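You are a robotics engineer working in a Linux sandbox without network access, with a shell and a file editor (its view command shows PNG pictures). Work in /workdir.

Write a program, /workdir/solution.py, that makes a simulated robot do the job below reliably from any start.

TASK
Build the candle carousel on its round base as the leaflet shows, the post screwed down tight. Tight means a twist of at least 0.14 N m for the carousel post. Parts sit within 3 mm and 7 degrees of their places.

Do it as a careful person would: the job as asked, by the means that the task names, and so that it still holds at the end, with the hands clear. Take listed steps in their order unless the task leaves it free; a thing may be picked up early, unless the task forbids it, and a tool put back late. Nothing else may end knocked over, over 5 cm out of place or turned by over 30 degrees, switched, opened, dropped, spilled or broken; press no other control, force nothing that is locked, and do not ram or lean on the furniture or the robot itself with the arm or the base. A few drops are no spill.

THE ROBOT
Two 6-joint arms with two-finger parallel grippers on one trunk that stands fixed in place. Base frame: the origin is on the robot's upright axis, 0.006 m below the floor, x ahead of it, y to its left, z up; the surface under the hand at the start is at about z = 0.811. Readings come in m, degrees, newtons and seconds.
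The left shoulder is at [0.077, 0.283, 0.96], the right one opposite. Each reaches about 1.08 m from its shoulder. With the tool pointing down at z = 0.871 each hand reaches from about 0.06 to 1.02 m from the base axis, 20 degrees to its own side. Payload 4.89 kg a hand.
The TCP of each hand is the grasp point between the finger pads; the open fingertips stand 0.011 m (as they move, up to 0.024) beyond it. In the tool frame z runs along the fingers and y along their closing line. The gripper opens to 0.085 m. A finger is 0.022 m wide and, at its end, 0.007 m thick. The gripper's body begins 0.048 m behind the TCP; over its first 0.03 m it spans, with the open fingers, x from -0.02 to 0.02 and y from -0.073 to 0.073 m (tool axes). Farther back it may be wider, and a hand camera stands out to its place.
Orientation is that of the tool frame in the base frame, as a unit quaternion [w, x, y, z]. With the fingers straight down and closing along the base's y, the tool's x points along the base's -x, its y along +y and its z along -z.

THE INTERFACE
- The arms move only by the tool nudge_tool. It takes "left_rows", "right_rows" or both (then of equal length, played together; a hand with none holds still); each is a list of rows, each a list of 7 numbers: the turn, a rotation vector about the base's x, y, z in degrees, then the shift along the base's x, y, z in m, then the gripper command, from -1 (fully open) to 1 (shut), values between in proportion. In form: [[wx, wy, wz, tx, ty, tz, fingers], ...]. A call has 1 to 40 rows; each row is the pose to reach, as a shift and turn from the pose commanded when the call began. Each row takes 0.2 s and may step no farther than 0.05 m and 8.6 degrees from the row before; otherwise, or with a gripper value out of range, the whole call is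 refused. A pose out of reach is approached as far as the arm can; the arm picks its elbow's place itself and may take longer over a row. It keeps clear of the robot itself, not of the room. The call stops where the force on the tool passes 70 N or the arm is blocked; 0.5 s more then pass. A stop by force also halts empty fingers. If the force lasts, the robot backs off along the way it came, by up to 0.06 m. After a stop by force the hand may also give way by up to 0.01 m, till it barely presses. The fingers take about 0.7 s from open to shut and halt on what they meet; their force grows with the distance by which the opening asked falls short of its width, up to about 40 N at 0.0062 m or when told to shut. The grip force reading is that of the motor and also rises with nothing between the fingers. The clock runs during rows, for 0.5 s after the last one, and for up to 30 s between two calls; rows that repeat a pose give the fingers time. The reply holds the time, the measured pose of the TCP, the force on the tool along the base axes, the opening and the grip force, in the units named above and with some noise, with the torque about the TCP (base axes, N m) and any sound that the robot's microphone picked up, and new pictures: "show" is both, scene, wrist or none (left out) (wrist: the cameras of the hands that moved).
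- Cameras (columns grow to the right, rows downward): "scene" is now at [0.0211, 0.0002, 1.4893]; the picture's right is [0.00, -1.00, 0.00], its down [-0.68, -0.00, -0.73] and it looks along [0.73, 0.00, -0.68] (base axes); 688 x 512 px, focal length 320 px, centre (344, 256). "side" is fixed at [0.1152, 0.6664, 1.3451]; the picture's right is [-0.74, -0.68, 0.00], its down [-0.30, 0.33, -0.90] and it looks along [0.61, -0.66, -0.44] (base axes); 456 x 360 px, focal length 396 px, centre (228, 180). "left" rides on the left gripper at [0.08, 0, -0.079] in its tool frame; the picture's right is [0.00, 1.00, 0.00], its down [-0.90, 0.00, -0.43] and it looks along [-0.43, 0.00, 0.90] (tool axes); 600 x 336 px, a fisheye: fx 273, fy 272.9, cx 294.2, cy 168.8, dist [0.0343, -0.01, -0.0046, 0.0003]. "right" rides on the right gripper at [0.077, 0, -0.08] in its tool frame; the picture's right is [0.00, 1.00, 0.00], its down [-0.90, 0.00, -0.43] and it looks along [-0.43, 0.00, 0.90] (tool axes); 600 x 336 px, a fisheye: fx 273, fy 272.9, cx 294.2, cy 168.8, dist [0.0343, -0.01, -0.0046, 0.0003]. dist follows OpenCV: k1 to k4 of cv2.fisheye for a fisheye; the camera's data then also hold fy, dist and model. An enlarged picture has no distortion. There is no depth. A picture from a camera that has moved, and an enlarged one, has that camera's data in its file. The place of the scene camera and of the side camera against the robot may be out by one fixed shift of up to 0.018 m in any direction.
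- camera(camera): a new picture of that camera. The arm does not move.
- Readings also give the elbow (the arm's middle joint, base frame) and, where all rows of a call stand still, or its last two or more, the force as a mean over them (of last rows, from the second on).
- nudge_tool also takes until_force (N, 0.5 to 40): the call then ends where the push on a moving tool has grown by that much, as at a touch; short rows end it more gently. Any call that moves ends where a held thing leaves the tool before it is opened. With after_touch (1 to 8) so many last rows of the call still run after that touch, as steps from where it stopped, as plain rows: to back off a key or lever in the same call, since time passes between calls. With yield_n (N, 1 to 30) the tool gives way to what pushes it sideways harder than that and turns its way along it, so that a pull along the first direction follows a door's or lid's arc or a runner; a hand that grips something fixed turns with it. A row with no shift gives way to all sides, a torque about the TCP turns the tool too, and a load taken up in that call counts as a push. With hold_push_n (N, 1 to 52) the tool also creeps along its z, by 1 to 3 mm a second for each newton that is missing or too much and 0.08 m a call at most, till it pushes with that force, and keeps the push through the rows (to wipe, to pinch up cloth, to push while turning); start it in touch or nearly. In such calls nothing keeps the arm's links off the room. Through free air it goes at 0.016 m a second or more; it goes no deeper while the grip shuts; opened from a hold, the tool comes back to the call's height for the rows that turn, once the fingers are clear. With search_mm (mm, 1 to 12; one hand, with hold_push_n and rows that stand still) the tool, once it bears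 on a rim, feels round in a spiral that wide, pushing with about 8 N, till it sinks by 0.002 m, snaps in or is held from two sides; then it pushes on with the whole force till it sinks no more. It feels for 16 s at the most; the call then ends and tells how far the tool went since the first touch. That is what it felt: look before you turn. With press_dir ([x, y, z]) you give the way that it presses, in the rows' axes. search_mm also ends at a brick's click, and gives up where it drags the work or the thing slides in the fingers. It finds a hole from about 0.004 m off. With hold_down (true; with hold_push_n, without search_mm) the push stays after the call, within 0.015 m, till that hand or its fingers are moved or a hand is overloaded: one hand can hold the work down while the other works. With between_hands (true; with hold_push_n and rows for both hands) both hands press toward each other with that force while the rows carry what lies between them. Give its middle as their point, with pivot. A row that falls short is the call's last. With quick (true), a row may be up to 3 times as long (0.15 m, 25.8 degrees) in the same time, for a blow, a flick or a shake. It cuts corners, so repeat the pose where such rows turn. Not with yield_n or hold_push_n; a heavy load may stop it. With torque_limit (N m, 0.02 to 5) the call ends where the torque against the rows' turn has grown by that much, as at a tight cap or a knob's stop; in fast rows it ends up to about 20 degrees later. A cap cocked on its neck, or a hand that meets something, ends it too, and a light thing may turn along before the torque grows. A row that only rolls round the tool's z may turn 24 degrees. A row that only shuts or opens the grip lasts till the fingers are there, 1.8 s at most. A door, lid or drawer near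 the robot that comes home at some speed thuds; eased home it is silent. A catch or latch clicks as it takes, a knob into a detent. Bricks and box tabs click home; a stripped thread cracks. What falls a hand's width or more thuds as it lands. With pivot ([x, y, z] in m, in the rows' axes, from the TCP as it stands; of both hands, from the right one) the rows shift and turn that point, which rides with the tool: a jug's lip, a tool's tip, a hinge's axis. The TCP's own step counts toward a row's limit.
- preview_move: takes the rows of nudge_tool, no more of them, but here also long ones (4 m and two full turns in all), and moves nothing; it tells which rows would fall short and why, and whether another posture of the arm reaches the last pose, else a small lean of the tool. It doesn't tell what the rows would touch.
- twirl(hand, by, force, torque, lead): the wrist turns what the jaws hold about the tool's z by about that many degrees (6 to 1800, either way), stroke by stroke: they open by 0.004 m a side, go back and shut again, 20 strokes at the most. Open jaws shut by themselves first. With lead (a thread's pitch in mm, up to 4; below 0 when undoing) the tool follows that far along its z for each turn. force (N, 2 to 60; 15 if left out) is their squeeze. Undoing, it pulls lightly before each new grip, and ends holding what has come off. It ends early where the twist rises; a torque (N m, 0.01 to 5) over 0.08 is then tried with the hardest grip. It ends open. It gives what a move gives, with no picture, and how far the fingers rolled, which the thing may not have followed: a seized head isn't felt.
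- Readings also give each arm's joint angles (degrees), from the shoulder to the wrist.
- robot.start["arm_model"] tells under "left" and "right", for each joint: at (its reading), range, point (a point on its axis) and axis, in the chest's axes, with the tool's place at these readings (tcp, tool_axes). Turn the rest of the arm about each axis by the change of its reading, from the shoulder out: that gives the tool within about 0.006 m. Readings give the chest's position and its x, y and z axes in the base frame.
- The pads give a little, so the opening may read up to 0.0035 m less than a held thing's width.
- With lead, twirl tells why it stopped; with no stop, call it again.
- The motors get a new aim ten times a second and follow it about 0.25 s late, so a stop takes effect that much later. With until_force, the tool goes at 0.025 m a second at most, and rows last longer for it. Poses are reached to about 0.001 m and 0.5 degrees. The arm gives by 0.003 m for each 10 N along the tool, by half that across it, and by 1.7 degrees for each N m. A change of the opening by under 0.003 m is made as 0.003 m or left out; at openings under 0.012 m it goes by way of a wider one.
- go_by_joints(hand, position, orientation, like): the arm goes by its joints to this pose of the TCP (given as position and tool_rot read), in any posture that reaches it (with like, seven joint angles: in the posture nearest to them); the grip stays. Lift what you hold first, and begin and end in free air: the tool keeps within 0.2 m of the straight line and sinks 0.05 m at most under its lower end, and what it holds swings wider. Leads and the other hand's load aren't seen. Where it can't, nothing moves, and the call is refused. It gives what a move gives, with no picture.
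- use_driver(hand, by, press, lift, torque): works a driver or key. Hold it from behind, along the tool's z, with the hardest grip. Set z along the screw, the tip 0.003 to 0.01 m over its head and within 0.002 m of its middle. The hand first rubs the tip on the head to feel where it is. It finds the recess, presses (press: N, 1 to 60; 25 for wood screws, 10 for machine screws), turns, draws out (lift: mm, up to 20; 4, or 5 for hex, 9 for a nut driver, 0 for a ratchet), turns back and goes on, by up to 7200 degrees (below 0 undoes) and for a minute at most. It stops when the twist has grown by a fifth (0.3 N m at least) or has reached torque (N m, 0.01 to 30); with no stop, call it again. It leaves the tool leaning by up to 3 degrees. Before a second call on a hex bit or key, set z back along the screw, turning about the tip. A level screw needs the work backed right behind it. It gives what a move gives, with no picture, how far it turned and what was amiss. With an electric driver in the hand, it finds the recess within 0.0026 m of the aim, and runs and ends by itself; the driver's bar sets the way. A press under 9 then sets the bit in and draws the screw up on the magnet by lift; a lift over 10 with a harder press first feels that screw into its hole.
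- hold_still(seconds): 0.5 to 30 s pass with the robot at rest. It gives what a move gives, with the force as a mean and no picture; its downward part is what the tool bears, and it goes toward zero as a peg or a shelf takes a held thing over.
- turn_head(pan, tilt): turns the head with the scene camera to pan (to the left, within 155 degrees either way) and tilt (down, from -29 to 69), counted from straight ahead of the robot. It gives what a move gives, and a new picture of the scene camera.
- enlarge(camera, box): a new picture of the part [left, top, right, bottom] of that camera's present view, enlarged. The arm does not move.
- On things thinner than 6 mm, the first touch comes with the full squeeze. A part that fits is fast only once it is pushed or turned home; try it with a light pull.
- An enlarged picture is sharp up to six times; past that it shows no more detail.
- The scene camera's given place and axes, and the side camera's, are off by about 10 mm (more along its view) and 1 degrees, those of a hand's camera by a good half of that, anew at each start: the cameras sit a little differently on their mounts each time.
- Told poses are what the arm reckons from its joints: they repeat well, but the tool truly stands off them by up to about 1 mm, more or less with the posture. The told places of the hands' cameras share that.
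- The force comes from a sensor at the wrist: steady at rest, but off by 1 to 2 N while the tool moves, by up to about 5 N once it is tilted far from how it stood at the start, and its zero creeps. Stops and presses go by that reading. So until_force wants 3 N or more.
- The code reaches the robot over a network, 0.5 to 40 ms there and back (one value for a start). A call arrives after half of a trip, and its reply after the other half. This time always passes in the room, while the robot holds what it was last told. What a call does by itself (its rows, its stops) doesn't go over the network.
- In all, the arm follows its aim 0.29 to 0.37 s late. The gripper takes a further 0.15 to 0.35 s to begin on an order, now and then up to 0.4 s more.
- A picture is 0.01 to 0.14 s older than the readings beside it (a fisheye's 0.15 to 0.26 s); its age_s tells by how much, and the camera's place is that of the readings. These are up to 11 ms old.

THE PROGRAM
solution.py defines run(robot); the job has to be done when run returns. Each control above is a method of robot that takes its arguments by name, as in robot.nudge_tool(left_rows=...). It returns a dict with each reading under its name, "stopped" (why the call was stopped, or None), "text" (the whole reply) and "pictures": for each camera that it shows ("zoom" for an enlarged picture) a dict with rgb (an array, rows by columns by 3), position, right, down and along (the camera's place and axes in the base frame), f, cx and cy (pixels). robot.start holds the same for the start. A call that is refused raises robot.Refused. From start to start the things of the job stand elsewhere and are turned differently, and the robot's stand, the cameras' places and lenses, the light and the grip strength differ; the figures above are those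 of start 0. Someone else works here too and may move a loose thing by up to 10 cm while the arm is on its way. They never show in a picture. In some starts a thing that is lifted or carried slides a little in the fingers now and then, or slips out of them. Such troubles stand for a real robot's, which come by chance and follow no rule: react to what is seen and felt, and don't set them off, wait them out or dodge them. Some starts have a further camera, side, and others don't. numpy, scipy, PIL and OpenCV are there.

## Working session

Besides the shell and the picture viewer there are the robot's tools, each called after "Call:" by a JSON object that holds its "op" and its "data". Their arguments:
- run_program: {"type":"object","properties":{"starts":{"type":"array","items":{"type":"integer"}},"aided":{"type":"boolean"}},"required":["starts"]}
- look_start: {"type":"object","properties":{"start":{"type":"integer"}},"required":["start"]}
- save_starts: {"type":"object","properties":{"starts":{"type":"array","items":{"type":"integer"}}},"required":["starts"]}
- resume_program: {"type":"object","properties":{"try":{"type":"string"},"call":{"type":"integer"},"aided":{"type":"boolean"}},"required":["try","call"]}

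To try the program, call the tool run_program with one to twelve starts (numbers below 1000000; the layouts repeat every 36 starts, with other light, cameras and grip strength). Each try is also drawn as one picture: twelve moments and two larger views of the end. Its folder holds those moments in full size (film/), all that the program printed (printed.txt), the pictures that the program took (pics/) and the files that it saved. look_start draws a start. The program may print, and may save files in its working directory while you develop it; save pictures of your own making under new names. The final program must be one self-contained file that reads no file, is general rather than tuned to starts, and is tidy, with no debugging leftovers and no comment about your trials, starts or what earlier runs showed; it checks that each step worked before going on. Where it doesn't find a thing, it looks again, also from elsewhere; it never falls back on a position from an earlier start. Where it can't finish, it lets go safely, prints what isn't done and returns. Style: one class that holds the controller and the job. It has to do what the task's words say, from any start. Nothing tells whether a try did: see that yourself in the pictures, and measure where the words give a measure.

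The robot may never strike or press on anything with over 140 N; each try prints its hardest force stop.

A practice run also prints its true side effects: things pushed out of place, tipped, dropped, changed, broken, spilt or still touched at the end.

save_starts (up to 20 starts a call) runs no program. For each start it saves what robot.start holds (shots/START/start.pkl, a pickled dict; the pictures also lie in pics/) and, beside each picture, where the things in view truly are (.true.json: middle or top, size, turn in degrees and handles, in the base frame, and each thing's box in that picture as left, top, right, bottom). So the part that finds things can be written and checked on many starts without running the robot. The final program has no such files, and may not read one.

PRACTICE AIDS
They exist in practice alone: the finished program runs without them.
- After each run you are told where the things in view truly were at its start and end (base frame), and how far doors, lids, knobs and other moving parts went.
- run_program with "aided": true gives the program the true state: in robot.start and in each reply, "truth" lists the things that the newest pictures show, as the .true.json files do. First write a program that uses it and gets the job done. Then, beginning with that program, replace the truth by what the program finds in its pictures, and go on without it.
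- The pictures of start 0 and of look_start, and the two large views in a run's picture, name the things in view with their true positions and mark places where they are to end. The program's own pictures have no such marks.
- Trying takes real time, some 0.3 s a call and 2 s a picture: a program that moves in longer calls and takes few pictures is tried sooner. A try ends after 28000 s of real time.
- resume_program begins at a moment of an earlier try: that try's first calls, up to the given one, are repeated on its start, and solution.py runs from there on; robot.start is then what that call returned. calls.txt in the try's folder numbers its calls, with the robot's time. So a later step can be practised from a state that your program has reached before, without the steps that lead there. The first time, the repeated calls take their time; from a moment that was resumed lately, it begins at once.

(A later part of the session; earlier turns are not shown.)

Call:
{"op": "run_program", "data": {"starts": [60,85,86,127,111,105,88,68,74,65]}}

```text
start 60: the program ran to its end; ended at 1067 s after 510 calls; force stops 0; side effects: none; picture: runs/033_start60/film.png
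truly, at the start (base frame, m): carousel base middle [0.504, 0.328, 0.824], turned -157.0 degrees; carousel platform middle [0.621, -0.193, 0.812], turned 39.0 degrees; toy fir tree middle [0.633, 0.115, 0.831], turned 107.0 degrees; toy fir tree middle [0.619, 0.193, 0.831], turned 82.0 degrees; toy fir tree middle [0.617, 0.373, 0.833], turned 30.0 degrees; carousel sleeve middle [0.783, 0.325, 0.856], turned -79.0 degrees; carousel fan wheel middle [0.611, -0.027, 0.821], turned -69.0 degrees; short red candle middle [0.744, 0.522, 0.845], turned -79.0 degrees; short red candle middle [0.754, 0.473, 0.845], turned -79.0 degrees; short red candle middle [0.764, 0.424, 0.845], turned -79.0 degrees; short red candle middle [0.774, 0.375, 0.845], turned -79.0 degrees; carousel post middle [0.658, 0.563, 0.894], turned -88.0 degrees; harbor songs record middle [0.542, 0.358, 0.802], turned 48.0 degrees; slow waltzes record middle [0.484, 0.56, 0.802], turned 14.0 degrees; tonearm needle middle [0.407, 0.74, 0.906], slid to 0.0001 (shut 0.0, open 0.012); tonearm middle [0.547, 0.774, 0.913], turned to 0.0 degrees (shut 0.0, open 39.0)
truly, at the end (base frame, m): carousel base middle [0.502, 0.329, 0.824], turned -166.0 degrees; carousel platform middle [0.502, 0.329, 0.868], turned 39.0 degrees; toy fir tree middle [0.521, 0.304, 0.893], turned -180.0 degrees; toy fir tree middle [0.513, 0.357, 0.893], turned -110.0 degrees; toy fir tree middle [0.471, 0.324, 0.893], turned 121.0 degrees; carousel sleeve middle [0.502, 0.328, 0.928], turned -27.0 degrees; carousel fan wheel middle [0.502, 0.329, 1.016], turned -26.0 degrees; short red candle middle [0.56, 0.294, 0.865], turned -112.0 degrees; short red candle middle [0.536, 0.386, 0.865], turned -141.0 degrees;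 short red candle middle [0.467, 0.271, 0.865], turned -33.0 degrees; short red candle middle [0.444, 0.363, 0.865], turned -102.0 degrees; carousel post middle [0.502, 0.329, 0.92], turned -125.0 degrees; tonearm needle middle [0.407, 0.74, 0.906], slid to 0.0001 (shut 0.0, open 0.012); slow waltzes record middle [0.484, 0.56, 0.802], turned 14.0 degrees; harbor songs record middle [0.544, 0.357, 0.802], turned 43.0 degrees
truly, parts that move: tonearm needle slides from 0 (shut) to 12 (open) mm: 0.1 at the start, 0.1 to 0.1 on the way, 0.1 at the end; tonearm turns from 0 (shut) to 39 (open) degrees: 0 at the start, 0 to 0 on the way, 0 at the end; sideboard top right drawer slides from 0 (shut) to 290 (open) mm: 0 at the start, 0 to 0 on the way, 0 at the end; sideboard top left drawer slides from 0 (shut) to 290 (open) mm: 0 at the start, 0 to 0 on the way, 0 at the end; desk phone zero key slides from 0 (shut) to 2 (open) mm: -0 at the start, -0 to -0 on the way, -0 at the end; desk phone nine key slides from 0 (shut) to 2 (open) mm: -0 at the start, -0 to -0 on the way, -0 at the end
The carousel is built.
12 built; troubles 0

start 85: the program ran to its end; ended at 1181 s after 583 calls; force stops 0; side effects: none; picture: runs/033_start85/film.png
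truly, at the start (base frame, m): carousel base middle [0.549, 0.157, 0.825], turned -86.0 degrees; carousel platform middle [0.567, -0.21, 0.816], turned -110.0 degrees; toy fir tree middle [0.534, 0.258, 0.824], turned -10.0 degrees; toy fir tree middle [0.605, 0.564, 0.836], turned -123.0 degrees; toy fir tree middle [0.576, 0.359, 0.837], turned -166.0 degrees; carousel sleeve middle [0.791, 0.275, 0.86], turned -75.0 degrees; carousel fan wheel middle [0.577, -0.039, 0.825], turned 101.0 degrees; short red candle middle [0.739, 0.468, 0.849], turned -75.0 degrees; short red candle middle [0.752, 0.419, 0.849], turned -75.0 degrees; short red candle middle [0.765, 0.371, 0.849], turned -75.0 degrees; short red candle middle [0.778, 0.323, 0.849], turned -75.0 degrees; carousel post middle [0.762, 0.551, 0.897], turned -100.0 degrees; harbor songs record middle [0.559, 0.375, 0.806], turned 35.0 degrees; slow waltzes record middle [0.512, 0.597, 0.806], turned 10.0 degrees; tonearm needle middle [0.493, 0.76, 0.91], slid to 0.0001 (shut 0.0, open 0.012); tonearm middle [0.636, 0.775, 0.916], turned to 0.0 degrees (shut 0.0, open 39.0)
truly, at the end (base frame, m): carousel base middle [0.546, 0.162, 0.825], turned -93.0 degrees; carousel platform middle [0.546, 0.162, 0.87], turned -54.0 degrees; toy fir tree middle [0.542, 0.193, 0.895], turned -74.0 degrees; toy fir tree middle [0.52, 0.144, 0.895], turned -85.0 degrees; toy fir tree middle [0.574, 0.149, 0.895], turned 70.0 degrees; carousel sleeve middle [0.545, 0.161, 0.93], turned -88.0 degrees; carousel fan wheel middle [0.546, 0.161, 1.018], turned 126.0 degrees; short red candle middle [0.591, 0.111, 0.867], turned 25.0 degrees; short red candle middle [0.596, 0.207, 0.867], turned -164.0 degrees; short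 red candle middle [0.495, 0.116, 0.867], turned -43.0 degrees; short red candle middle [0.5, 0.211, 0.867], turned -80.0 degrees; carousel post middle [0.546, 0.162, 0.921], turned -149.0 degrees; harbor songs record middle [0.559, 0.375, 0.806], turned 35.0 degrees; tonearm needle middle [0.493, 0.76, 0.91], slid to 0.0001 (shut 0.0, open 0.012); slow waltzes record middle [0.512, 0.597, 0.806], turned 10.0 degrees
truly, parts that move: tonearm needle slides from 0 (shut) to 12 (open) mm: 0.1 at the start, 0.1 to 0.1 on the way, 0.1 at the end; tonearm turns from 0 (shut) to 39 (open) degrees: 0 at the start, 0 to 0 on the way, 0 at the end; sideboard top right drawer slides from 0 (shut) to 290 (open) mm: 0 at the start, 0 to 0 on the way, 0 at the end; desk phone zero key slides from 0 (shut) to 2 (open) mm: -0 at the start, -0 to -0 on the way, -0 at the end; desk phone nine key slides from 0 (shut) to 2 (open) mm: -0 at the start, -0 to -0 on the way, -0 at the end; sideboard top left drawer slides from 0 (shut) to 290 (open) mm: 0 at the start, 0 to 0 on the way, 0 at the end
Trouble: the tree is not where it was.
Trouble: there is no tree that a hand can take.
Trouble: there is no tree that a hand can take.
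Trouble: the tree cannot be seated as it is held.
The carousel is built.
12 built; troubles 4

start 86: the program ran to its end; ended at 1169 s after 575 calls; force stops 0; side effects: none; picture: runs/033_start86/film.png
truly, at the start (base frame, m): carousel base middle [0.603, 0.006, 0.825], turned -78.0 degrees; carousel platform middle [0.636, -0.336, 0.815], turned 112.0 degrees; toy fir tree middle [0.77, 0.154, 0.815], turned 94.0 degrees; toy fir tree middle [0.634, 0.27, 0.836], turned -37.0 degrees; toy fir tree middle [0.667, 0.237, 0.836], turned 129.0 degrees; carousel sleeve middle [0.83, 0.139, 0.859], turned -85.0 degrees; carousel fan wheel middle [0.619, -0.187, 0.824], turned -85.0 degrees; short red candle middle [0.814, 0.339, 0.848], turned -85.0 degrees; short red candle middle [0.818, 0.289, 0.848], turned -85.0 degrees; short red candle middle [0.822, 0.239, 0.848], turned -85.0 degrees; short red candle middle [0.826, 0.189, 0.848], turned -85.0 degrees; carousel post middle [0.725, 0.418, 0.897], turned -79.0 degrees; harbor songs record middle [0.657, 0.238, 0.805], turned 46.0 degrees; slow waltzes record middle [0.59, 0.428, 0.805], turned 7.0 degrees; candle carousel leaflet middle [0.833, -0.137, 0.937], turned -83.0 degrees; tonearm needle middle [0.537, 0.615, 0.909], slid to 0.0001 (shut 0.0, open 0.012)
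truly, at the end (base frame, m): carousel base middle [0.601, 0.008, 0.825], turned -102.0 degrees; carousel platform middle [0.601, 0.008, 0.869], turned 122.0 degrees; toy fir tree middle [0.574, 0.023, 0.894], turned -54.0 degrees; toy fir tree middle [0.603, -0.023, 0.894], turned 36.0 degrees; toy fir tree middle [0.628, 0.025, 0.894], turned 21.0 degrees; carousel sleeve middle [0.602, 0.008, 0.929], turned -94.0 degrees; carousel fan wheel middle [0.601, 0.008, 1.017], turned -69.0 degrees; short red candle middle [0.637, -0.048, 0.866], turned 51.0 degrees; short red candle middle [0.658, 0.045, 0.866], turned 164.0 degrees; short red candle middle [0.545, -0.028, 0.866], turned -60.0 degrees; short red candle middle [0.565, 0.065, 0.866], turned -119.0 degrees; carousel post middle [0.601, 0.008, 0.921], turned -134.0 degrees; tonearm needle middle [0.537, 0.615, 0.909], slid to 0.0001 (shut 0.0, open 0.012); record player volume knob middle [0.464, 0.624, 0.84], turned to 0.0 degrees (shut 0.0, open 200.0); tonearm middle [0.68, 0.631, 0.916], turned to 0.0 degrees (shut 0.0, open 39.0); slow waltzes record middle [0.59, 0.428, 0.805], turned 7.0 degrees
truly, parts that move: tonearm needle slides from 0 (shut) to 12 (open) mm: 0.1 at the start, 0.1 to 0.1 on the way, 0.1 at the end; record player volume knob turns from 0 (shut) to 200 (open) degrees: 0 at the start, 0 to 0 on the way, 0 at the end; tonearm turns from 0 (shut) to 39 (open) degrees: 0 at the start, 0 to 0 on the way, 0 at the end; sideboard top right drawer slides from 0 (shut) to 290 (open) mm: 0 at the start, 0 to 0 on the way, 0 at the end; desk phone zero key slides from 0 (shut) to 2 (open) mm: -0 at the start, -0 to -0 on the way, -0 at the end; desk phone nine key slides from 0 (shut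) to 2 (open) mm: -0 at the start, -0 to -0 on the way, -0 at the end; sideboard top left drawer slides from 0 (shut) to 290 (open) mm: 0 at the start, 0 to 0 on the way, 0 at the end
Trouble: the platform slipped out of the fingers.
Trouble: the tree cannot be seated as it is held.
Trouble: the tree cannot be seated as it is held.
Trouble: there is no tree that a hand can take.
The carousel is built.
12 built; troubles 4

start 127: the program ran to its end; ended at 1170 s after 555 calls; force stops 0; side effects: none; picture: runs/033_start127/film.png
truly, at the start (base frame, m): carousel base middle [0.577, 0.143, 0.832], turned -117.0 degrees; carousel platform middle [0.56, -0.301, 0.821], turned 29.0 degrees; toy fir tree middle [0.729, 0.222, 0.842], turned 116.0 degrees; toy fir tree middle [0.792, 0.336, 0.84], turned 100.0 degrees; toy fir tree middle [0.658, 0.335, 0.822], turned 22.0 degrees; carousel sleeve middle [0.872, 0.129, 0.865], turned -92.0 degrees; carousel fan wheel middle [0.58, -0.119, 0.83], turned -91.0 degrees; short red candle middle [0.881, 0.329, 0.854], turned -92.0 degrees; short red candle middle [0.878, 0.279, 0.854], turned -92.0 degrees; short red candle middle [0.876, 0.229, 0.854], turned -92.0 degrees; short red candle middle [0.874, 0.179, 0.854], turned -92.0 degrees; carousel post middle [0.813, 0.423, 0.903], turned -63.0 degrees; slow waltzes record middle [0.61, 0.467, 0.811], turned 4.0 degrees; tonearm needle middle [0.624, 0.652, 0.915], slid to 0.0001 (shut 0.0, open 0.012); harbor songs record middle [0.634, 0.233, 0.811], turned 28.0 degrees; tonearm middle [0.768, 0.643, 0.922], turned to 0.0 degrees (shut 0.0, open 39.0)
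truly, at the end (base frame, m): carousel base middle [0.58, 0.146, 0.832], turned -151.0 degrees; carousel platform middle [0.579, 0.145, 0.877], turned 72.0 degrees; toy fir tree middle [0.572, 0.175, 0.902], turned 66.0 degrees; toy fir tree middle [0.556, 0.124, 0.901], turned 126.0 degrees; toy fir tree middle [0.609, 0.136, 0.902], turned -15.0 degrees; carousel sleeve middle [0.579, 0.144, 0.937], turned -80.0 degrees; carousel fan wheel middle [0.578, 0.142, 1.025], turned -80.0 degrees; short red candle middle [0.562, 0.081, 0.873], turned -7.0 degrees; short red candle middle [0.644, 0.128, 0.874], turned -142.0 degrees; short red candle middle [0.515, 0.164, 0.874], turned -126.0 degrees; short red candle middle [0.598, 0.211, 0.875], turned 162.0 degrees; carousel post middle [0.579, 0.144, 0.929], turned -123.0 degrees; tonearm needle middle [0.624, 0.652, 0.915], slid to 0.0001 (shut 0.0, open 0.012); handset middle [0.687, -0.452, 0.876], turned -94.0 degrees; desk phone zero key middle [0.646, -0.548, 0.849], slid to -0.0 (shut 0.0, open 0.002); slow waltzes record middle [0.61, 0.467, 0.811], turned 4.0 degrees
truly, parts that move: tonearm needle slides from 0 (shut) to 12 (open) mm: 0.1 at the start, 0.1 to 0.1 on the way, 0.1 at the end; tonearm turns from 0 (shut) to 39 (open) degrees: 0 at the start, 0 to 0 on the way, 0 at the end; record player volume knob turns from 0 (shut) to 200 (open) degrees: 0 at the start, 0 to 0 on the way, 0 at the end; desk phone zero key slides from 0 (shut) to 2 (open) mm: -0 at the start, -0 to -0 on the way, -0 at the end; sideboard top right drawer slides from 0 (shut) to 290 (open) mm: 0 at the start, 0 to 0 on the way, 0 at the end; sideboard top left drawer slides from 0 (shut) to 290 (open) mm: 0 at the start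, 0 to 0 on the way, 0 at the end
Trouble: the tree cannot be seated as it is held.
The carousel is built.
12 built; troubles 1

start 111: the program ran to its end; ended at 1832 s after 671 calls; force stops 0; side effects: none; picture: runs/033_start111/film.png
truly, at the start (base frame, m): carousel base middle [0.523, 0.036, 0.82], turned -68.0 degrees; carousel platform middle [0.527, -0.485, 0.809], turned 0.0 degrees; toy fir tree middle [0.746, 0.004, 0.828], turned 129.0 degrees; toy fir tree middle [0.599, 0.183, 0.811], turned -149.0 degrees; toy fir tree middle [0.738, 0.252, 0.828], turned 162.0 degrees; carousel sleeve middle [0.803, 0.0, 0.853], turned -97.0 degrees; carousel fan wheel middle [0.532, -0.233, 0.818], turned 158.0 degrees; short red candle middle [0.827, 0.199, 0.842], turned -97.0 degrees; short red candle middle [0.821, 0.149, 0.842], turned -97.0 degrees; short red candle middle [0.815, 0.1, 0.842], turned -97.0 degrees; short red candle middle [0.809, 0.05, 0.842], turned -97.0 degrees; carousel post middle [0.789, 0.289, 0.89], turned -78.0 degrees; candle carousel leaflet middle [0.755, -0.274, 0.931], turned -93.0 degrees; slow waltzes record middle [0.592, 0.325, 0.799], turned -12.0 degrees; harbor songs record middle [0.583, 0.095, 0.799], turned 26.0 degrees; tonearm needle middle [0.565, 0.502, 0.903], slid to 0.0001 (shut 0.0, open 0.012)
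truly, at the end (base frame, m): carousel base middle [0.518, 0.042, 0.82], turned -97.0 degrees; carousel platform middle [0.517, 0.041, 0.865], turned 55.0 degrees; toy fir tree middle [0.519, 0.072, 0.89], turned 94.0 degrees; toy fir tree middle [0.541, 0.023, 0.89], turned 137.0 degrees; toy fir tree middle [0.488, 0.028, 0.889], turned 153.0 degrees; carousel sleeve middle [0.516, 0.041, 0.925], turned -77.0 degrees; carousel fan wheel middle [0.515, 0.039, 1.013], turned -171.0 degrees; short red candle middle [0.57, 0.083, 0.863], turned -169.0 degrees; short red candle middle [0.476, 0.094, 0.862], turned -107.0 degrees; short red candle middle [0.464, -0.001, 0.86], turned -95.0 degrees; short red candle middle [0.559, -0.012, 0.862], turned -14.0 degrees; carousel post middle [0.516, 0.04, 0.916], turned -125.0 degrees; tonearm needle middle [0.565, 0.502, 0.903], slid to 0.0001 (shut 0.0, open 0.012); record player volume knob middle [0.495, 0.523, 0.834], turned to 0.0 degrees (shut 0.0, open 200.0); record player speed switch middle [0.502, 0.603, 0.83], turned to -0.0 degrees (shut 0.0, open 50.0); tonearm middle [0.709, 0.495, 0.909], turned to 0.0 degrees (shut 0.0, open 39.0)
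truly, parts that move: tonearm needle slides from 0 (shut) to 12 (open) mm: 0.1 at the start, 0.1 to 0.1 on the way, 0.1 at the end; record player volume knob turns from 0 (shut) to 200 (open) degrees: 0 at the start, 0 to 0 on the way, 0 at the end; record player speed switch turns from 0 (shut) to 50 (open) degrees: -0 at the start, -0 to -0 on the way, -0 at the end; tonearm turns from 0 (shut) to 39 (open) degrees: 0 at the start, 0 to 0 on the way, 0 at the end; sideboard top right drawer slides from 0 (shut) to 290 (open) mm: 0 at the start, 0 to 0 on the way, 0 at the end; sideboard top left drawer slides from 0 (shut) to 290 (open) mm: 0 at the start, 0 to 0 on the way, 0 at the end; desk phone zero key slides from 0 (shut) to 2 (open) mm: -0 at the start, -0 to -0 on the way, -0 at the end; desk phone nine key slides from 0 (shut) to 2 (open) mm: -0 at the start, -0 to -0 on the way, -0 at the end
Trouble: there is no platform that a hand can take.
Trouble: there is no platform that a hand can take.
Trouble: the right hand did not get its grip.
Trouble: there is no tree that a hand can take.
Trouble: the tree cannot be seated as it is held.
Trouble: the tree cannot be seated as it is held.
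Trouble: the sleeve is not where it was.
The carousel is built.
12 built; troubles 7

start 105: the program ran to its end; ended at 1103 s after 550 calls; force stops 0; side effects: none; picture: runs/033_start105/film.png
truly, at the start (base frame, m): carousel base middle [0.509, 0.144, 0.824], turned 180.0 degrees; carousel platform middle [0.579, -0.247, 0.815], turned 28.0 degrees; toy fir tree middle [0.608, 0.357, 0.836], turned -133.0 degrees; toy fir tree middle [0.648, 0.465, 0.834], turned -35.0 degrees; toy fir tree middle [0.49, 0.343, 0.817], turned -121.0 degrees; carousel sleeve middle [0.772, 0.238, 0.859], turned -78.0 degrees; carousel fan wheel middle [0.566, -0.043, 0.824], turned -169.0 degrees; short red candle middle [0.729, 0.434, 0.848], turned -78.0 degrees; short red candle middle [0.74, 0.385, 0.848], turned -78.0 degrees; short red candle middle [0.751, 0.336, 0.848], turned -78.0 degrees; short red candle middle [0.761, 0.287, 0.848], turned -78.0 degrees; carousel post middle [0.709, 0.52, 0.896], turned -104.0 degrees; candle carousel leaflet middle [0.78, -0.022, 0.937], turned -80.0 degrees; harbor songs record middle [0.529, 0.326, 0.805], turned 42.0 degrees; slow waltzes record middle [0.486, 0.521, 0.805], turned 12.0 degrees; candle block middle [0.751, 0.336, 0.816], turned -78.0 degrees
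truly, at the end (base frame, m): carousel base middle [0.507, 0.149, 0.824], turned 160.0 degrees; carousel platform middle [0.506, 0.149, 0.869], turned 14.0 degrees; toy fir tree middle [0.528, 0.17, 0.894], turned 116.0 degrees; toy fir tree middle [0.476, 0.158, 0.894], turned -71.0 degrees; toy fir tree middle [0.513, 0.119, 0.894], turned -137.0 degrees; carousel sleeve middle [0.507, 0.149, 0.929], turned -66.0 degrees; carousel fan wheel middle [0.506, 0.148, 1.017], turned -161.0 degrees; short red candle middle [0.535, 0.087, 0.866], turned 111.0 degrees; short red candle middle [0.568, 0.177, 0.866], turned -110.0 degrees; short red candle middle [0.445, 0.121, 0.866], turned -79.0 degrees; short red candle middle [0.478, 0.21, 0.866], turned -122.0 degrees; carousel post middle [0.507, 0.149, 0.92], turned -169.0 degrees; tonearm needle middle [0.415, 0.703, 0.909], slid to 0.0001 (shut 0.0, open 0.012); slow waltzes record middle [0.486, 0.521, 0.805], turned 12.0 degrees; tonearm middle [0.556, 0.732, 0.915], turned to 0.0 degrees (shut 0.0, open 39.0); harbor songs record middle [0.529, 0.326, 0.805], turned 42.0 degrees
truly, parts that move: tonearm needle slides from 0 (shut) to 12 (open) mm: 0.1 at the start, 0.1 to 0.1 on the way, 0.1 at the end; tonearm turns from 0 (shut) to 39 (open) degrees: 0 at the start, 0 to 0 on the way, 0 at the end; sideboard top right drawer slides from 0 (shut) to 290 (open) mm: 0 at the start, 0 to 0 on the way, 0 at the end; desk phone zero key slides from 0 (shut) to 2 (open) mm: -0 at the start, -0 to -0 on the way, -0 at the end; desk phone nine key slides from 0 (shut) to 2 (open) mm: -0 at the start, -0 to -0 on the way, -0 at the end; sideboard top left drawer slides from 0 (shut) to 290 (open) mm: 0 at the start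, 0 to 0 on the way, 0 at the end
Trouble: the right hand has no free way.
The carousel is built.
12 built; troubles 1

start 88: the program ran to its end; ended at 1060 s after 511 calls; force stops 0; side effects: none; picture: runs/033_start88/film.png
truly, at the start (base frame, m): carousel base middle [0.736, 0.116, 0.818], turned -79.0 degrees; carousel platform middle [0.776, -0.216, 0.808], turned -103.0 degrees; toy fir tree middle [0.853, 0.283, 0.827], turned -128.0 degrees; toy fir tree middle [0.875, 0.354, 0.827], turned -114.0 degrees; toy fir tree middle [0.678, 0.276, 0.829], turned -89.0 degrees; carousel sleeve middle [0.964, 0.323, 0.852], turned -75.0 degrees; carousel fan wheel middle [0.766, -0.062, 0.817], turned -78.0 degrees; short red candle middle [0.913, 0.516, 0.841], turned -75.0 degrees; short red candle middle [0.925, 0.468, 0.841], turned -75.0 degrees; short red candle middle [0.938, 0.42, 0.841], turned -75.0 degrees; short red candle middle [0.951, 0.371, 0.841], turned -75.0 degrees; carousel post middle [0.83, 0.543, 0.89], turned -83.0 degrees; harbor songs record middle [0.711, 0.338, 0.798], turned 42.0 degrees; slow waltzes record middle [0.669, 0.533, 0.798], turned 12.0 degrees
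truly, at the end (base frame, m): carousel base middle [0.735, 0.118, 0.818], turned -89.0 degrees; carousel platform middle [0.735, 0.117, 0.862], turned -38.0 degrees; toy fir tree middle [0.766, 0.113, 0.887], turned 95.0 degrees; toy fir tree middle [0.723, 0.146, 0.887], turned -142.0 degrees; toy fir tree middle [0.716, 0.092, 0.887], turned -59.0 degrees; carousel sleeve middle [0.735, 0.117, 0.922], turned -66.0 degrees; carousel fan wheel middle [0.735, 0.118, 1.01], turned -68.0 degrees; short red candle middle [0.783, 0.071, 0.859], turned 15.0 degrees; short red candle middle [0.781, 0.167, 0.859], turned -172.0 degrees; short red candle middle [0.688, 0.069, 0.859], turned -50.0 degrees; short red candle middle [0.686, 0.164, 0.859], turned -91.0 degrees; carousel post middle [0.735, 0.118, 0.914], turned -125.0 degrees; tonearm needle middle [0.599, 0.715, 0.902], slid to 0.0001 (shut 0.0, open 0.012)
truly, parts that move: tonearm needle slides from 0 (shut) to 12 (open) mm: 0.1 at the start, 0.1 to 0.1 on the way, 0.1 at the end; sideboard top right drawer slides from 0 (shut) to 290 (open) mm: 0 at the start, 0 to 0 on the way, 0 at the end; tonearm turns from 0 (shut) to 39 (open) degrees: 0 at the start, 0 to 0 on the way, 0 at the end; desk phone zero key slides from 0 (shut) to 2 (open) mm: -0 at the start, -0 to -0 on the way, -0 at the end; desk phone nine key slides from 0 (shut) to 2 (open) mm: -0 at the start, -0 to -0 on the way, -0 at the end; sideboard top left drawer slides from 0 (shut) to 290 (open) mm: 0 at the start, 0 to 0 on the way, 0 at the end
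The carousel is built.
12 built; troubles 0

start 68: the program did not end by itself; ended at 110 s after 76 calls; force stops 0; side effects: cc post is still touched; picture: runs/033_start68/film.png
truly, at the start (base frame, m): carousel base middle [0.535, 0.251, 0.837], turned -90.0 degrees; carousel platform middle [0.521, -0.315, 0.825], turned 0.0 degrees; toy fir tree middle [0.75, 0.176, 0.844], turned 24.0 degrees; toy fir tree middle [0.665, 0.339, 0.844], turned -171.0 degrees; toy fir tree middle [0.602, 0.496, 0.846], turned -76.0 degrees; carousel sleeve middle [0.796, 0.271, 0.869], turned -83.0 degrees; carousel fan wheel middle [0.493, -0.025, 0.834], turned 112.0 degrees; short red candle middle [0.771, 0.469, 0.858], turned -83.0 degrees; short red candle middle [0.777, 0.419, 0.858], turned -83.0 degrees; short red candle middle [0.784, 0.37, 0.858], turned -83.0 degrees; short red candle middle [0.79, 0.32, 0.858], turned -83.0 degrees; carousel post middle [0.677, 0.475, 0.907], turned -96.0 degrees; tonearm needle middle [0.515, 0.699, 0.919], slid to 0.0001 (shut 0.0, open 0.012); candle carousel leaflet middle [0.752, -0.084, 0.947], turned -94.0 degrees; slow waltzes record middle [0.553, 0.508, 0.815], turned 2.0 degrees; record player volume knob middle [0.444, 0.714, 0.85], turned to 0.0 degrees (shut 0.0, open 200.0)
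truly, at the end (base frame, m): carousel base middle [0.535, 0.251, 0.837], turned -90.0 degrees; carousel platform middle [0.521, -0.315, 0.825], turned 0.0 degrees; toy fir tree middle [0.75, 0.176, 0.844], turned 24.0 degrees; toy fir tree middle [0.665, 0.339, 0.844], turned -171.0 degrees; toy fir tree middle [0.602, 0.496, 0.846], turned -76.0 degrees; carousel sleeve middle [0.796, 0.271, 0.869], turned -83.0 degrees; carousel fan wheel middle [0.493, -0.025, 0.834], turned 112.0 degrees; short red candle middle [0.771, 0.469, 0.858], turned -83.0 degrees; short red candle middle [0.777, 0.419, 0.858], turned -83.0 degrees; short red candle middle [0.784, 0.37, 0.858], turned -83.0 degrees; short red candle middle [0.79, 0.32, 0.858], turned -83.0 degrees; carousel post middle [0.536, 0.252, 0.946], turned -118.0 degrees; harbor songs record middle [0.569, 0.3, 0.815], turned 35.0 degrees; candle carousel leaflet middle [0.752, -0.084, 0.947], turned -94.0 degrees; slow waltzes record middle [0.553, 0.508, 0.815], turned 2.0 degrees; candle block middle [0.784, 0.37, 0.826], turned -83.0 degrees
truly, parts that move: tonearm needle slides from 0 (shut) to 12 (open) mm: 0.1 at the start, 0.1 to 0.1 on the way, 0.1 at the end; record player volume knob turns from 0 (shut) to 200 (open) degrees: 0 at the start, 0 to 0 on the way, 0 at the end; desk phone zero key slides from 0 (shut) to 2 (open) mm: -0 at the start, -0 to -0 on the way, -0 at the end; sideboard top right drawer slides from 0 (shut) to 290 (open) mm: 0 at the start, 0 to 0 on the way, 0 at the end; sideboard top left drawer slides from 0 (shut) to 290 (open) mm: 0 at the start, 0 to 0 on the way, 0 at the end; tonearm turns from 0 (shut) to 39 (open) degrees: 0 at the start, 0 to 0 on the way, 0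 at the end

start 74: the program ran to its end; ended at 1063 s after 503 calls; force stops 0; side effects: none; picture: runs/033_start74/film.png
truly, at the start (base frame, m): carousel base middle [0.549, 0.291, 0.821], turned -120.0 degrees; carousel platform middle [0.607, -0.124, 0.809], turned 70.0 degrees; toy fir tree middle [0.751, 0.392, 0.828], turned 63.0 degrees; toy fir tree middle [0.744, 0.473, 0.828], turned -71.0 degrees; toy fir tree middle [0.652, 0.544, 0.83], turned 147.0 degrees; carousel sleeve middle [0.821, 0.273, 0.853], turned -92.0 degrees; carousel fan wheel middle [0.553, 0.057, 0.818], turned 151.0 degrees; short red candle middle [0.828, 0.473, 0.842], turned -92.0 degrees; short red candle middle [0.826, 0.423, 0.842], turned -92.0 degrees; short red candle middle [0.824, 0.373, 0.842], turned -92.0 degrees; short red candle middle [0.823, 0.323, 0.842], turned -92.0 degrees; carousel post middle [0.774, 0.533, 0.891], turned -101.0 degrees; candle carousel leaflet middle [0.811, -0.002, 0.931], turned -87.0 degrees; tonearm needle middle [0.534, 0.741, 0.903], slid to 0.0001 (shut 0.0, open 0.012); tonearm middle [0.677, 0.749, 0.91], turned to 0.0 degrees (shut 0.0, open 39.0); slow waltzes record middle [0.596, 0.57, 0.799], turned -4.0 degrees
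truly, at the end (base frame, m): carousel base middle [0.547, 0.292, 0.821], turned -132.0 degrees; carousel platform middle [0.547, 0.292, 0.866], turned 32.0 degrees; toy fir tree middle [0.516, 0.291, 0.891], turned 83.0 degrees; toy fir tree middle [0.564, 0.266, 0.891], turned 19.0 degrees; toy fir tree middle [0.561, 0.32, 0.891], turned 33.0 degrees; carousel sleeve middle [0.547, 0.292, 0.926], turned -39.0 degrees; carousel fan wheel middle [0.547, 0.292, 1.014], turned -164.0 degrees; short red candle middle [0.614, 0.297, 0.862], turned 93.0 degrees; short red candle middle [0.479, 0.288, 0.862], turned -113.0 degrees; short red candle middle [0.543, 0.359, 0.863], turned -149.0 degrees; short red candle middle [0.55, 0.225, 0.862], turned -75.0 degrees; carousel post middle [0.547, 0.292, 0.917], turned -139.0 degrees; tonearm needle middle [0.534, 0.741, 0.903], slid to 0.0001 (shut 0.0, open 0.012)
truly, parts that move: tonearm needle slides from 0 (shut) to 12 (open) mm: 0.1 at the start, 0.1 to 0.1 on the way, 0.1 at the end; tonearm turns from 0 (shut) to 39 (open) degrees: 0 at the start, 0 to 0 on the way, 0 at the end; record player volume knob turns from 0 (shut) to 200 (open) degrees: 0 at the start, 0 to 0 on the way, 0 at the end; sideboard top left drawer slides from 0 (shut) to 290 (open) mm: 0 at the start, 0 to 0 on the way, 0 at the end; sideboard top right drawer slides from 0 (shut) to 290 (open) mm: 0 at the start, 0 to 0 on the way, 0 at the end; desk phone zero key slides from 0 (shut) to 2 (open) mm: -0 at the start, -0 to -0 on the way, -0 at the end; sideboard middle right drawer slides from 0 (shut) to 290 (open) mm: 0 at the start, 0 to 0 on the way, 0 at the end
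Trouble: the fan wheel slipped out of the fingers.
The carousel is built.
12 built; troubles 1

start 65: the program ran to its end; ended at 1136 s after 540 calls; force stops 0; side effects: none; picture: runs/033_start65/film.png
truly, at the start (base frame, m): carousel base middle [0.594, -0.045, 0.826], turned 101.0 degrees; carousel platform middle [0.629, -0.44, 0.816], turned 89.0 degrees; toy fir tree middle [0.723, 0.158, 0.835], turned 166.0 degrees; toy fir tree middle [0.608, 0.196, 0.837], turned 38.0 degrees; toy fir tree middle [0.589, 0.132, 0.837], turned 19.0 degrees; carousel sleeve middle [0.784, 0.028, 0.86], turned -97.0 degrees; carousel fan wheel middle [0.608, -0.249, 0.825], turned -80.0 degrees; short red candle middle [0.81, 0.226, 0.849], turned -97.0 degrees; short red candle middle [0.803, 0.177, 0.849], turned -97.0 degrees; short red candle middle [0.797, 0.127, 0.849], turned -97.0 degrees; short red candle middle [0.79, 0.078, 0.849], turned -97.0 degrees; carousel post middle [0.84, 0.293, 0.898], turned -80.0 degrees; candle carousel leaflet middle [0.809, -0.239, 0.938], turned -90.0 degrees; slow waltzes record middle [0.613, 0.335, 0.806], turned 0.0 degrees; harbor songs record middle [0.614, 0.135, 0.806], turned 30.0 degrees; tonearm needle middle [0.582, 0.527, 0.91], slid to 0.0001 (shut 0.0, open 0.012)
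truly, at the end (base frame, m): carousel base middle [0.593, -0.045, 0.826], turned 79.0 degrees; carousel platform middle [0.592, -0.045, 0.87], turned 171.0 degrees; toy fir tree middle [0.563, -0.056, 0.895], turned 159.0 degrees; toy fir tree middle [0.597, -0.015, 0.895], turned -34.0 degrees; toy fir tree middle [0.616, -0.065, 0.895], turned 85.0 degrees; carousel sleeve middle [0.593, -0.045, 0.93], turned -103.0 degrees; carousel fan wheel middle [0.593, -0.046, 1.018], turned -58.0 degrees; short red candle middle [0.555, 0.011, 0.867], turned -110.0 degrees; short red candle middle [0.537, -0.082, 0.867], turned -87.0 degrees; short red candle middle [0.63, -0.101, 0.867], turned -51.0 degrees; short red candle middle [0.649, -0.007, 0.867], turned 163.0 degrees; carousel post middle [0.593, -0.045, 0.922], turned -133.0 degrees; tonearm needle middle [0.582, 0.527, 0.91], slid to 0.0001 (shut 0.0, open 0.012); record player volume knob middle [0.511, 0.545, 0.841], turned to 0.0 degrees (shut 0.0, open 200.0); record player speed switch middle [0.515, 0.625, 0.837], turned to -0.0 degrees (shut 0.0, open 50.0); tonearm middle [0.726, 0.527, 0.917], turned to 0.0 degrees (shut 0.0, open 39.0)
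truly, parts that move: tonearm needle slides from 0 (shut) to 12 (open) mm: 0.1 at the start, 0.1 to 0.1 on the way, 0.1 at the end; record player volume knob turns from 0 (shut) to 200 (open) degrees: 0 at the start, 0 to 0 on the way, 0 at the end; record player speed switch turns from 0 (shut) to 50 (open) degrees: -0 at the start, -0 to -0 on the way, -0 at the end; tonearm turns from 0 (shut) to 39 (open) degrees: 0 at the start, 0 to 0 on the way, 0 at the end; sideboard top right drawer slides from 0 (shut) to 290 (open) mm: 0 at the start, 0 to 0 on the way, 0 at the end; desk phone zero key slides from 0 (shut) to 2 (open) mm: -0 at the start, -0 to -0 on the way, -0 at the end; desk phone nine key slides from 0 (shut) to 2 (open) mm: -0 at the start, -0 to -0 on the way, -0 at the end; sideboard top left drawer slides from 0 (shut) to 290 (open) mm: 0 at the start, 0 to 0 on the way, 0 at the end
The carousel is built.
12 built; troubles 0
```

```bash
cd /workdir; ls runs/033_start68 | grep -v -E '^o[0-9]'; cat runs/033_start68/printed.txt; tail -5 runs/033_start68/calls.txt | cut -c1-400; tail -12 runs/033_start68/log.txt | cut -c1-200; free -m; dmesg 2>/dev/null | tail -5; ls -la --time-style=full-iso runs/033_start68 | sort -k7 | tail -8; grep END runs/033*/log.txt | cut -c1-80
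```

```text
calls.txt
cmp068.pkl
film
film.png
log.txt
pics
printed.txt
snap0.pkl
snap58.pkl
solution.py
72 107.3 s nudge_tool
73 108.3 s nudge_tool
74 109.4 s nudge_tool
75 109.5 s enlarge
76 109.9 s enlarge
  66.7 c58 STEP 1 fit post 1 of 1
  66.7 c58 PLAN post left cost 0.69 take [673. 471. 993.] lean 20@-157 cam@-157 cpu 0.2
  82.6 c59    route left [ 647.  460. 1068.] lean 20@-157 cam@-157 legs 1 room 38 cpu 0.0
  85.0 c61      fit o046 post [678.  475.6 811.9] t[0.3 0.1] y-0 share 0.86 col 0.78
  92.7 c65   clasp left w 5.9 of 6.0 20.3 [-0.1, -0.3, 0.2]
  94.5 c66    route left [ 531.  250. 1048.] lean 20@-179 cam@-178 legs 3 room 21 cpu 0.1
  99.3 c67    route right [ 535.   50. 1058.] lean 38@-90 cam@-90 legs 1 room 38 cpu 0.1
  99.3 c67    route right [ 535.   50. 1058.] lean 38@-90 cam@-90 legs 1 room 38 cpu 0.1
 103.8 c70      fit o047 base [536.2 251.4 816.7] t[-0. -0.] y-0 share 0.87 col 0.95
 103.8 c70      fit o048 base [535.5 251.4 816.4] t[-0.1 -0. ] y-0 share 0.86 col 0.96 slack [ 0.1 -0.1  0.3]
 103.8 c70      fit o049 post [534.  250.1 872.5] t[-0.2  0.2] y-22 share 0.81 col 0.80 slack [ 0.2 -0.1 -0. ]
 103.8 c70   COMPARE post held off [-1.5 -1.2 29.1] t[-0.1  0.3] y-22 inhand change [-0.7 -1.9  2.2] t[-0.4  0.1] y0
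               total        used        free      shared  buff/cache   available
Mem:            3984         377        2824          13        1025        3607
Swap:              0           0           0
-rw-r--r--  1 agent agent   120773 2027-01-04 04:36:14.887692651 +0000 o047_base.jpg
-rw-r--r--  1 agent agent   212244 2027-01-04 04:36:14.991563896 +0000 o048_base.jpg
-rw-r--r--  1 agent agent   201101 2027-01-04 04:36:15.793239190 +0000 o049_post.jpg
-rw-r--r--  1 agent agent   993443 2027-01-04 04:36:15.800983672 +0000 cmp068.pkl
-rw-r--r--  1 agent agent     7030 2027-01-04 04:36:15.800983672 +0000 log.txt
drwxr-xr-x  2 agent agent     4096 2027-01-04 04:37:01.856205718 +0000 pics
drwxr-xr-x  2 agent agent     4096 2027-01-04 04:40:37.568216031 +0000 film
drwxr-xr-x  4 agent agent     4096 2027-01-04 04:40:37.592216032 +0000 .
runs/033_start105/log.txt:1101.1 c550 END real 1521 cpu 149 ['base', 'post', 'pl
runs/033_start111/log.txt:1830.9 c671 END real 2539 cpu 640 ['base', 'post', 'pl
runs/033_start127/log.txt:1169.0 c555 END real 1615 cpu 153 ['base', 'post', 'pl
runs/033_start60/log.txt:1065.9 c510 END real 1590 cpu 144 ['base', 'post', 'pla
runs/033_start65/log.txt:1134.8 c540 END real 1597 cpu 164 ['base', 'post', 'pla
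runs/033_start74/log.txt:1061.9 c503 END real 1447 cpu 152 ['base', 'post', 'pla
runs/033_start85/log.txt:1180.1 c583 END real 1621 cpu 175 ['base', 'post', 'pla
runs/033_start86/log.txt:1168.1 c575 END real 1530 cpu 157 ['base', 'post', 'pla
runs/033_start88/log.txt:1058.7 c511 END real 1457 cpu 159 ['base', 'post', 'pla
```

```bash
cd /workdir && cat src/b_vision.py
```

```text
# ------------------------------------------------------------------------------------------------------ vision

def told_pose(picture):
    return frame_of_axes(picture['position'], [picture['right'], picture['down'], picture['along']])


def make_view(picture, correction):
    """An undistorted picture with the corrected pose of its camera."""
    rgb = np.asarray(picture['rgb'], np.float32)
    return Record(rgb=rgb, tone=cv2.GaussianBlur(16 * np.sqrt(rgb + 8), (0, 0), 0.9), fields={}, slack=0.0,
                  pose=told_pose(picture) @ correction, focal=picture['f'], size=np.array(rgb.shape[1::-1]),
                  centre=np.array([picture['cx'], picture['cy']]) - 0.5)


def project(view, points):
    """The points' pixels, and how many pixels a metre makes at each of them."""
    local = (points - view.pose[:3, 3]) @ view.pose[:3, :3]
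    scale = view.focal / np.maximum(local[..., 2], 0.01)
    return local[..., :2] * scale[..., None] + view.centre, scale


def in_picture(view, pixels):
    return ((pixels > 2) & (pixels < view.size - 3)).all(-1)


def sample(image, pixels):
    """The image at the pixels; zero outside it."""
    flat = pixels.reshape(-1, 2).astype(np.float32)
    sheet = np.pad(flat, ((0, 1000 - len(flat) % 1000), (0, 0))).reshape(-1, 1000, 2)
    values = cv2.remap(image, sheet, None, cv2.INTER_LINEAR).reshape(-1, image.shape[2])
    return values[:len(flat)].reshape(*pixels.shape[:-1], image.shape[2])


def drawn(view, pose, points, tangents):
    """An outline in the picture: its points in the room, their pixels, normals and scales."""
    places = apply(pose, points)
    pixels, scale = project(view, places)
    along = unit(project(view, apply(pose, points + 1e-5 * tangents))[0] - pixels)
    return places, pixels, along[:, ::-1] * (1, -1), scale


def edge_field(view, blur):
    """The picture's edges as doubled-angle vectors, whose length hardly depends on contrast."""
    blur = max(0.7, round(2 * blur) / 2)
    if blur not in view.fields:
        gx, gy = (cv2.Sobel(view.tone, -1, *order) / 4 for order in ((1, 0), (0, 1)))
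        tensor = np.dstack([(gx * gx - gy * gy).sum(2), 2 * (gx * gy).sum(2), (gx * gx + gy * gy).sum(2)])
        tensor = cv2.GaussianBlur(tensor / (tensor[..., 2:] + 25 ** 2), (0, 0), blur) * np.hypot(1, blur / 1.5)
        view.fields[blur] = (1.3 * tensor[..., :2] / (tensor[..., 2:] + 0.3)).astype(np.float32)
    return view.fields[blur]


def edge_match(view, thing, shifts, step, edges):
    """For each shift of the thing, the summed agreement of its outline with the picture; and the points' number."""
    places, _, normals, scale = drawn(view, thing.pose, *edges)
    if not len(places):
        return np.zeros(len(shifts)), 0
    few = slice(None, None, 1 + len(places) // 160)
    x, y = normals[few].T
    found = sample(edge_field(view, 0.5 * step * scale.mean()), project(view, places[few] + shifts[:, None])[0])
    return (found[..., 0] * (x * x - y * y) + found[..., 1] * 2 * x * y).mean(1) * len(places), len(places)


def colour_match(view, thing, shifts, screens=()):
    """For each shift of the thing, how well each of its painted points in sight shows its colour (0 to 1)."""
    matches = []
    for colour, points in thing.shape.paint.items():
        points = apply(thing.pose, points)
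        points = points[in_sight(points, view.pose[:3, 3], screens)]
        pixels = project(view, points + shifts[:, None])[0]
        red, green, blue = np.moveaxis(np.log(sample(view.rgb, pixels) + 10), -1, 0)
        middle, width = COLOURS[colour]
        off = (np.stack([red - green, blue - green, np.maximum(np.maximum(red, green), blue)], -1) - middle) / width
        matches.append(in_picture(view, pixels) / (1 + ((off ** 2).sum(-1) / 2) ** 2))
    return np.hstack(matches)


def detect(views, kind, attitudes, spots, step):
    """Likely poses of a thing, best first. Each attitude is tried with the thing's middle over each spot."""
    found = []
    for view in views:
        visible = spots[in_picture(view, project(view, spots)[0])]
        middle = Record(shape=Record(paint={c: np.zeros((1, 3)) for c in SHAPES[kind].paint}), pose=None)
        hopeful = {}
        for attitude in attitudes:
            thing = body(kind, attitude)
            thing.pose = frame(-middle_of(thing) * (1, 1, 0)) @ attitude
            level = round(middle_of(thing)[2], 3)
            if level not in hopeful:
                shows = colour_match(view, moved(middle, rise(level)), visible).max(1)
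                hopeful[level] = visible[shows > 0.15] if len(thing.shape.cones) else visible
            colour = colour_match(view, thing, hopeful[level]).mean(1)
            shifts, colour = hopeful[level][colour > 0.45], colour[colour > 0.45]
            tiles = np.floor(shifts[:, 0] / 0.12) * 100 + np.floor(shifts[:, 1] / 0.12)
            for tile in np.unique(tiles):
                here, tint = shifts[tiles == tile], colour[tiles == tile]
                guess = moved(thing, frame(here.mean(0)) @ thing.pose)
                edges = outline(guess, view.pose[:3, 3], holder_of(guess))
                match, count = edge_match(view, guess, here - here.mean(0), step, edges)
                score = match / max(count, 1) * tint
                while score.max() > 0.15:
                    best = here[score.argmax()]
                    found.append(Record(**vars(body(kind, frame(best) @ thing.pose)), score=score.max()))
                    score[np.linalg.norm(here - best, axis=1) < 0.02] = 0
    return sorted(found, key=lambda thing: -thing.score)


def scan(views, things, poses, shifts, step, screens):
    """Moves things that are joined together to where they match best: the first takes one of the poses, shifted."""
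    def moved_along(pose):
        return [moved(thing, pose @ inverse(things[0].pose) @ thing.pose) for thing in things]

    best, best_pose, nearness = -np.inf, None, 1 - 0.01 * np.linalg.norm(shifts, axis=1) / step
    for pose in poses:
        group, total, count, tints = moved_along(pose), np.ones(len(shifts)), 30, [np.ones((len(shifts), 1))]
        for view, thing in itertools.product(views, group):
            in_the_way = [*screens, *others(group, thing)]
            points, tangents = outline(thing, view.pose[:3, 3], in_the_way)
            shown = in_picture(view, project(view, apply(thing.pose, points))[0])
            match, number = edge_match(view, thing, shifts, step, (points[shown], tangents[shown]))
            total, count = total + match, count + number
            tints.append(colour_match(view, thing, shifts, in_the_way))
        score = nearness * total / count * (0.4 + np.hstack(tints).mean(1))
        if score.max() > best:
            best, best_pose = score.max(), frame(shifts[score.argmax()]) @ pose
    for thing, result in zip(things, moved_along(best_pose)):
        thing.pose = result.pose


def search(views, things, free, screens):
    """Scans the whole freedom of joined things, from coarse to fine."""
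    lever = 0.8 * (things[0].shape.high - things[0].shape.middle).max()
    step = min(max(free[:3].max(), lever * free[3]) / 3.5, 5 * MM)
    while step > 0.6 * MM:
        spacing = np.repeat([step, step / lever], 3)
        axes = [steps(*pair) for pair in zip(free, spacing)]
        poses = [displaced(things[0], (0, 0, 0), turn) for turn in lattice(*axes[3:])]
        scan(views, things, poses, lattice(*axes[:3]), step, screens)
        free, step = np.minimum(free, spacing * np.repeat([1.3, 1.0], 3)), step / 2.2


def nearest_edges(view, pixels, normals, reach):
    """How far along each normal the likeliest edge lies, in pixels, and whether there is one."""
    offsets = np.arange(-int(reach) - 3, int(reach) + 4)
    line = pixels[:, None] + normals[:, None] * offsets[:, None]
    aside = normals[:, None, ::-1] * (1.5, -1.5)
    left, middle, right = (sample(view.tone, np.clip(line + k * aside, 0, view.size - 1)) for k in (-1, 0, 1))
    tone = (left + middle + right) / 3
    slope = np.linalg.norm(tone[:, 2:] - tone[:, :-2], axis=2)
    before, here, after = slope[:, :-2], slope[:, 1:-1], slope[:, 2:]
    peaks = (here >= before) & (here > after) & (here > 6) & (np.linalg.norm(right - left, axis=2)[:, 2:-2] < here)
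    merit = peaks * here / (here + 25) * np.exp(-0.5 * (offsets[2:-2] / reach) ** 2)
    pick = np.arange(len(pixels)), merit.argmax(1)
    vertex = 0.5 * (before - after)[pick] / np.minimum((before - 2 * here + after)[pick], -1e-6)
    return offsets[2:-2][pick[1]] + np.clip(vertex, -1, 1), peaks.any(1)


def freedom(sideways, upward, tilt, turn=0.0):
    """How far a thing may be from its guessed pose, in millimetres and degrees."""
    return np.array([sideways * MM, sideways * MM, upward * MM, tilt * DEG, tilt * DEG, turn * DEG]) + 1e-6


def fit(views, things, free, screens):
    """Refines the pose of joined things on the edges in all views at once; a view's camera gives by its slack.
    Gives the share of the outline that is met, which is low if any one of the views disagrees."""
    sigma = np.concatenate([free, *(np.full(3, view.slack + 1e-6) for view in views)])
    total, hits, counts = np.zeros(len(sigma)), np.zeros(len(views)), np.zeros(len(views))
    for stage, window in enumerate(np.r_[np.geomspace(1.5, 0.5, 6), 0.4] * MM):
        if stage % 3 == 0:
            traces = [(index, thing, outline(thing, view.pose[:3, 3], [*screens, *others(things, thing)]))
                      for index, view in enumerate(views) for thing in things]
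        rows, misses, noises = [np.zeros((0, len(sigma)))], [[]], [[]]
        hits[:] = counts[:] = 0
        for index, thing, edges in traces:
            view = views[index]
            trace = drawn(view, thing.pose, *edges)
            places, pixels, normals, scale = (values[in_picture(view, trace[1])] for values in trace)
            if not len(places):
                continue
            pixel_reach = max(window * scale.mean(), 1.5)
            offsets, found = nearest_edges(view, pixels, normals, pixel_reach)
            pull = np.c_[normals, -(normals * (pixels - view.centre)).sum(1) / view.focal] @ view.pose[:3, :3].T
            row = np.zeros((len(places), len(sigma)))
            row[:, :3] = row[:, 6 + 3 * index:9 + 3 * index] = pull
            row[:, 3:6] = np.cross(places - middle_of(things[0]), pull) @ things[0].pose[:3, :3]
            rows.append(row[found])
            misses.append((offsets / scale)[found])
            noises.append((pixel_reach / scale)[found] / 3)
            hits[index] += (found & (np.abs(offsets) < max(0.3 * MM * scale.mean(), 1.0))).sum()
            counts[index] += len(places)
        rows, misses, noises = np.vstack(rows), np.concatenate(misses), np.concatenate(noises)
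        change = np.zeros(len(sigma))
        for _ in range(4):
            weight = 0.3 / (noises ** 2 + (misses - rows @ change) ** 2)
            change = np.linalg.solve(rows.T @ (rows * weight[:, None]) + np.diag(sigma ** -2),
                                     rows.T @ (weight * misses) - total / sigma ** 2)
        total += change
        motion = displaced(things[0], change[:3], change[3:6]) @ inverse(things[0].pose)
        for thing in things:
            thing.pose = motion @ thing.pose
        for view, shift in zip(views, change[6:].reshape(-1, 3)):
            view.pose = frame(-shift) @ view.pose
    return min(hits.sum() / (counts.sum() + 10), ((hits + 10) / (counts + 10)).min() + 0.1)


def support(view, thing, screens):
    """By how many points the picture speaks for the thing's outline rather than against it."""
    match, count = edge_match(view, thing, np.zeros((1, 3)), 0.5 * MM, outline(thing, view.pose[:3, 3], screens))
    return match[0] - 0.4 * count


def shows_colour(views, thing, screens=()):
    """How well the thing's colours show where it is thought to be; 0.5 if that is out of sight."""
    matches = np.hstack([colour_match(view, thing, np.zeros((1, 3)), screens)[0] for view in views])
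    return (matches.sum() + 0.25) / (np.count_nonzero(matches) + 0.5)


def hand_eye(cameras, sightings):
    """The correction of a hand camera under which its sightings of one fixed thing agree.
    Gives the correction, the thing's pose and the largest disagreement that is left."""
    def unpack(x):
        return frame(x[:3], x[3:6]), sightings[0] @ frame(x[6:9], x[9:])

    def errors(x):
        correction, pose = unpack(x)
        offsets = [inverse(pose) @ camera @ correction @ inverse(camera) @ seen
                   for camera, seen in zip(cameras, sightings)]
        return np.concatenate([np.r_[offset[:3, 3], 0.12 * turn_of(offset)] for offset in offsets] + [0.01 * x[:6]])

    result = least_squares(errors, np.zeros(12), x_scale=MM, gtol=1e-14)
    return *unpack(result.x), np.abs(result.fun).max()
```

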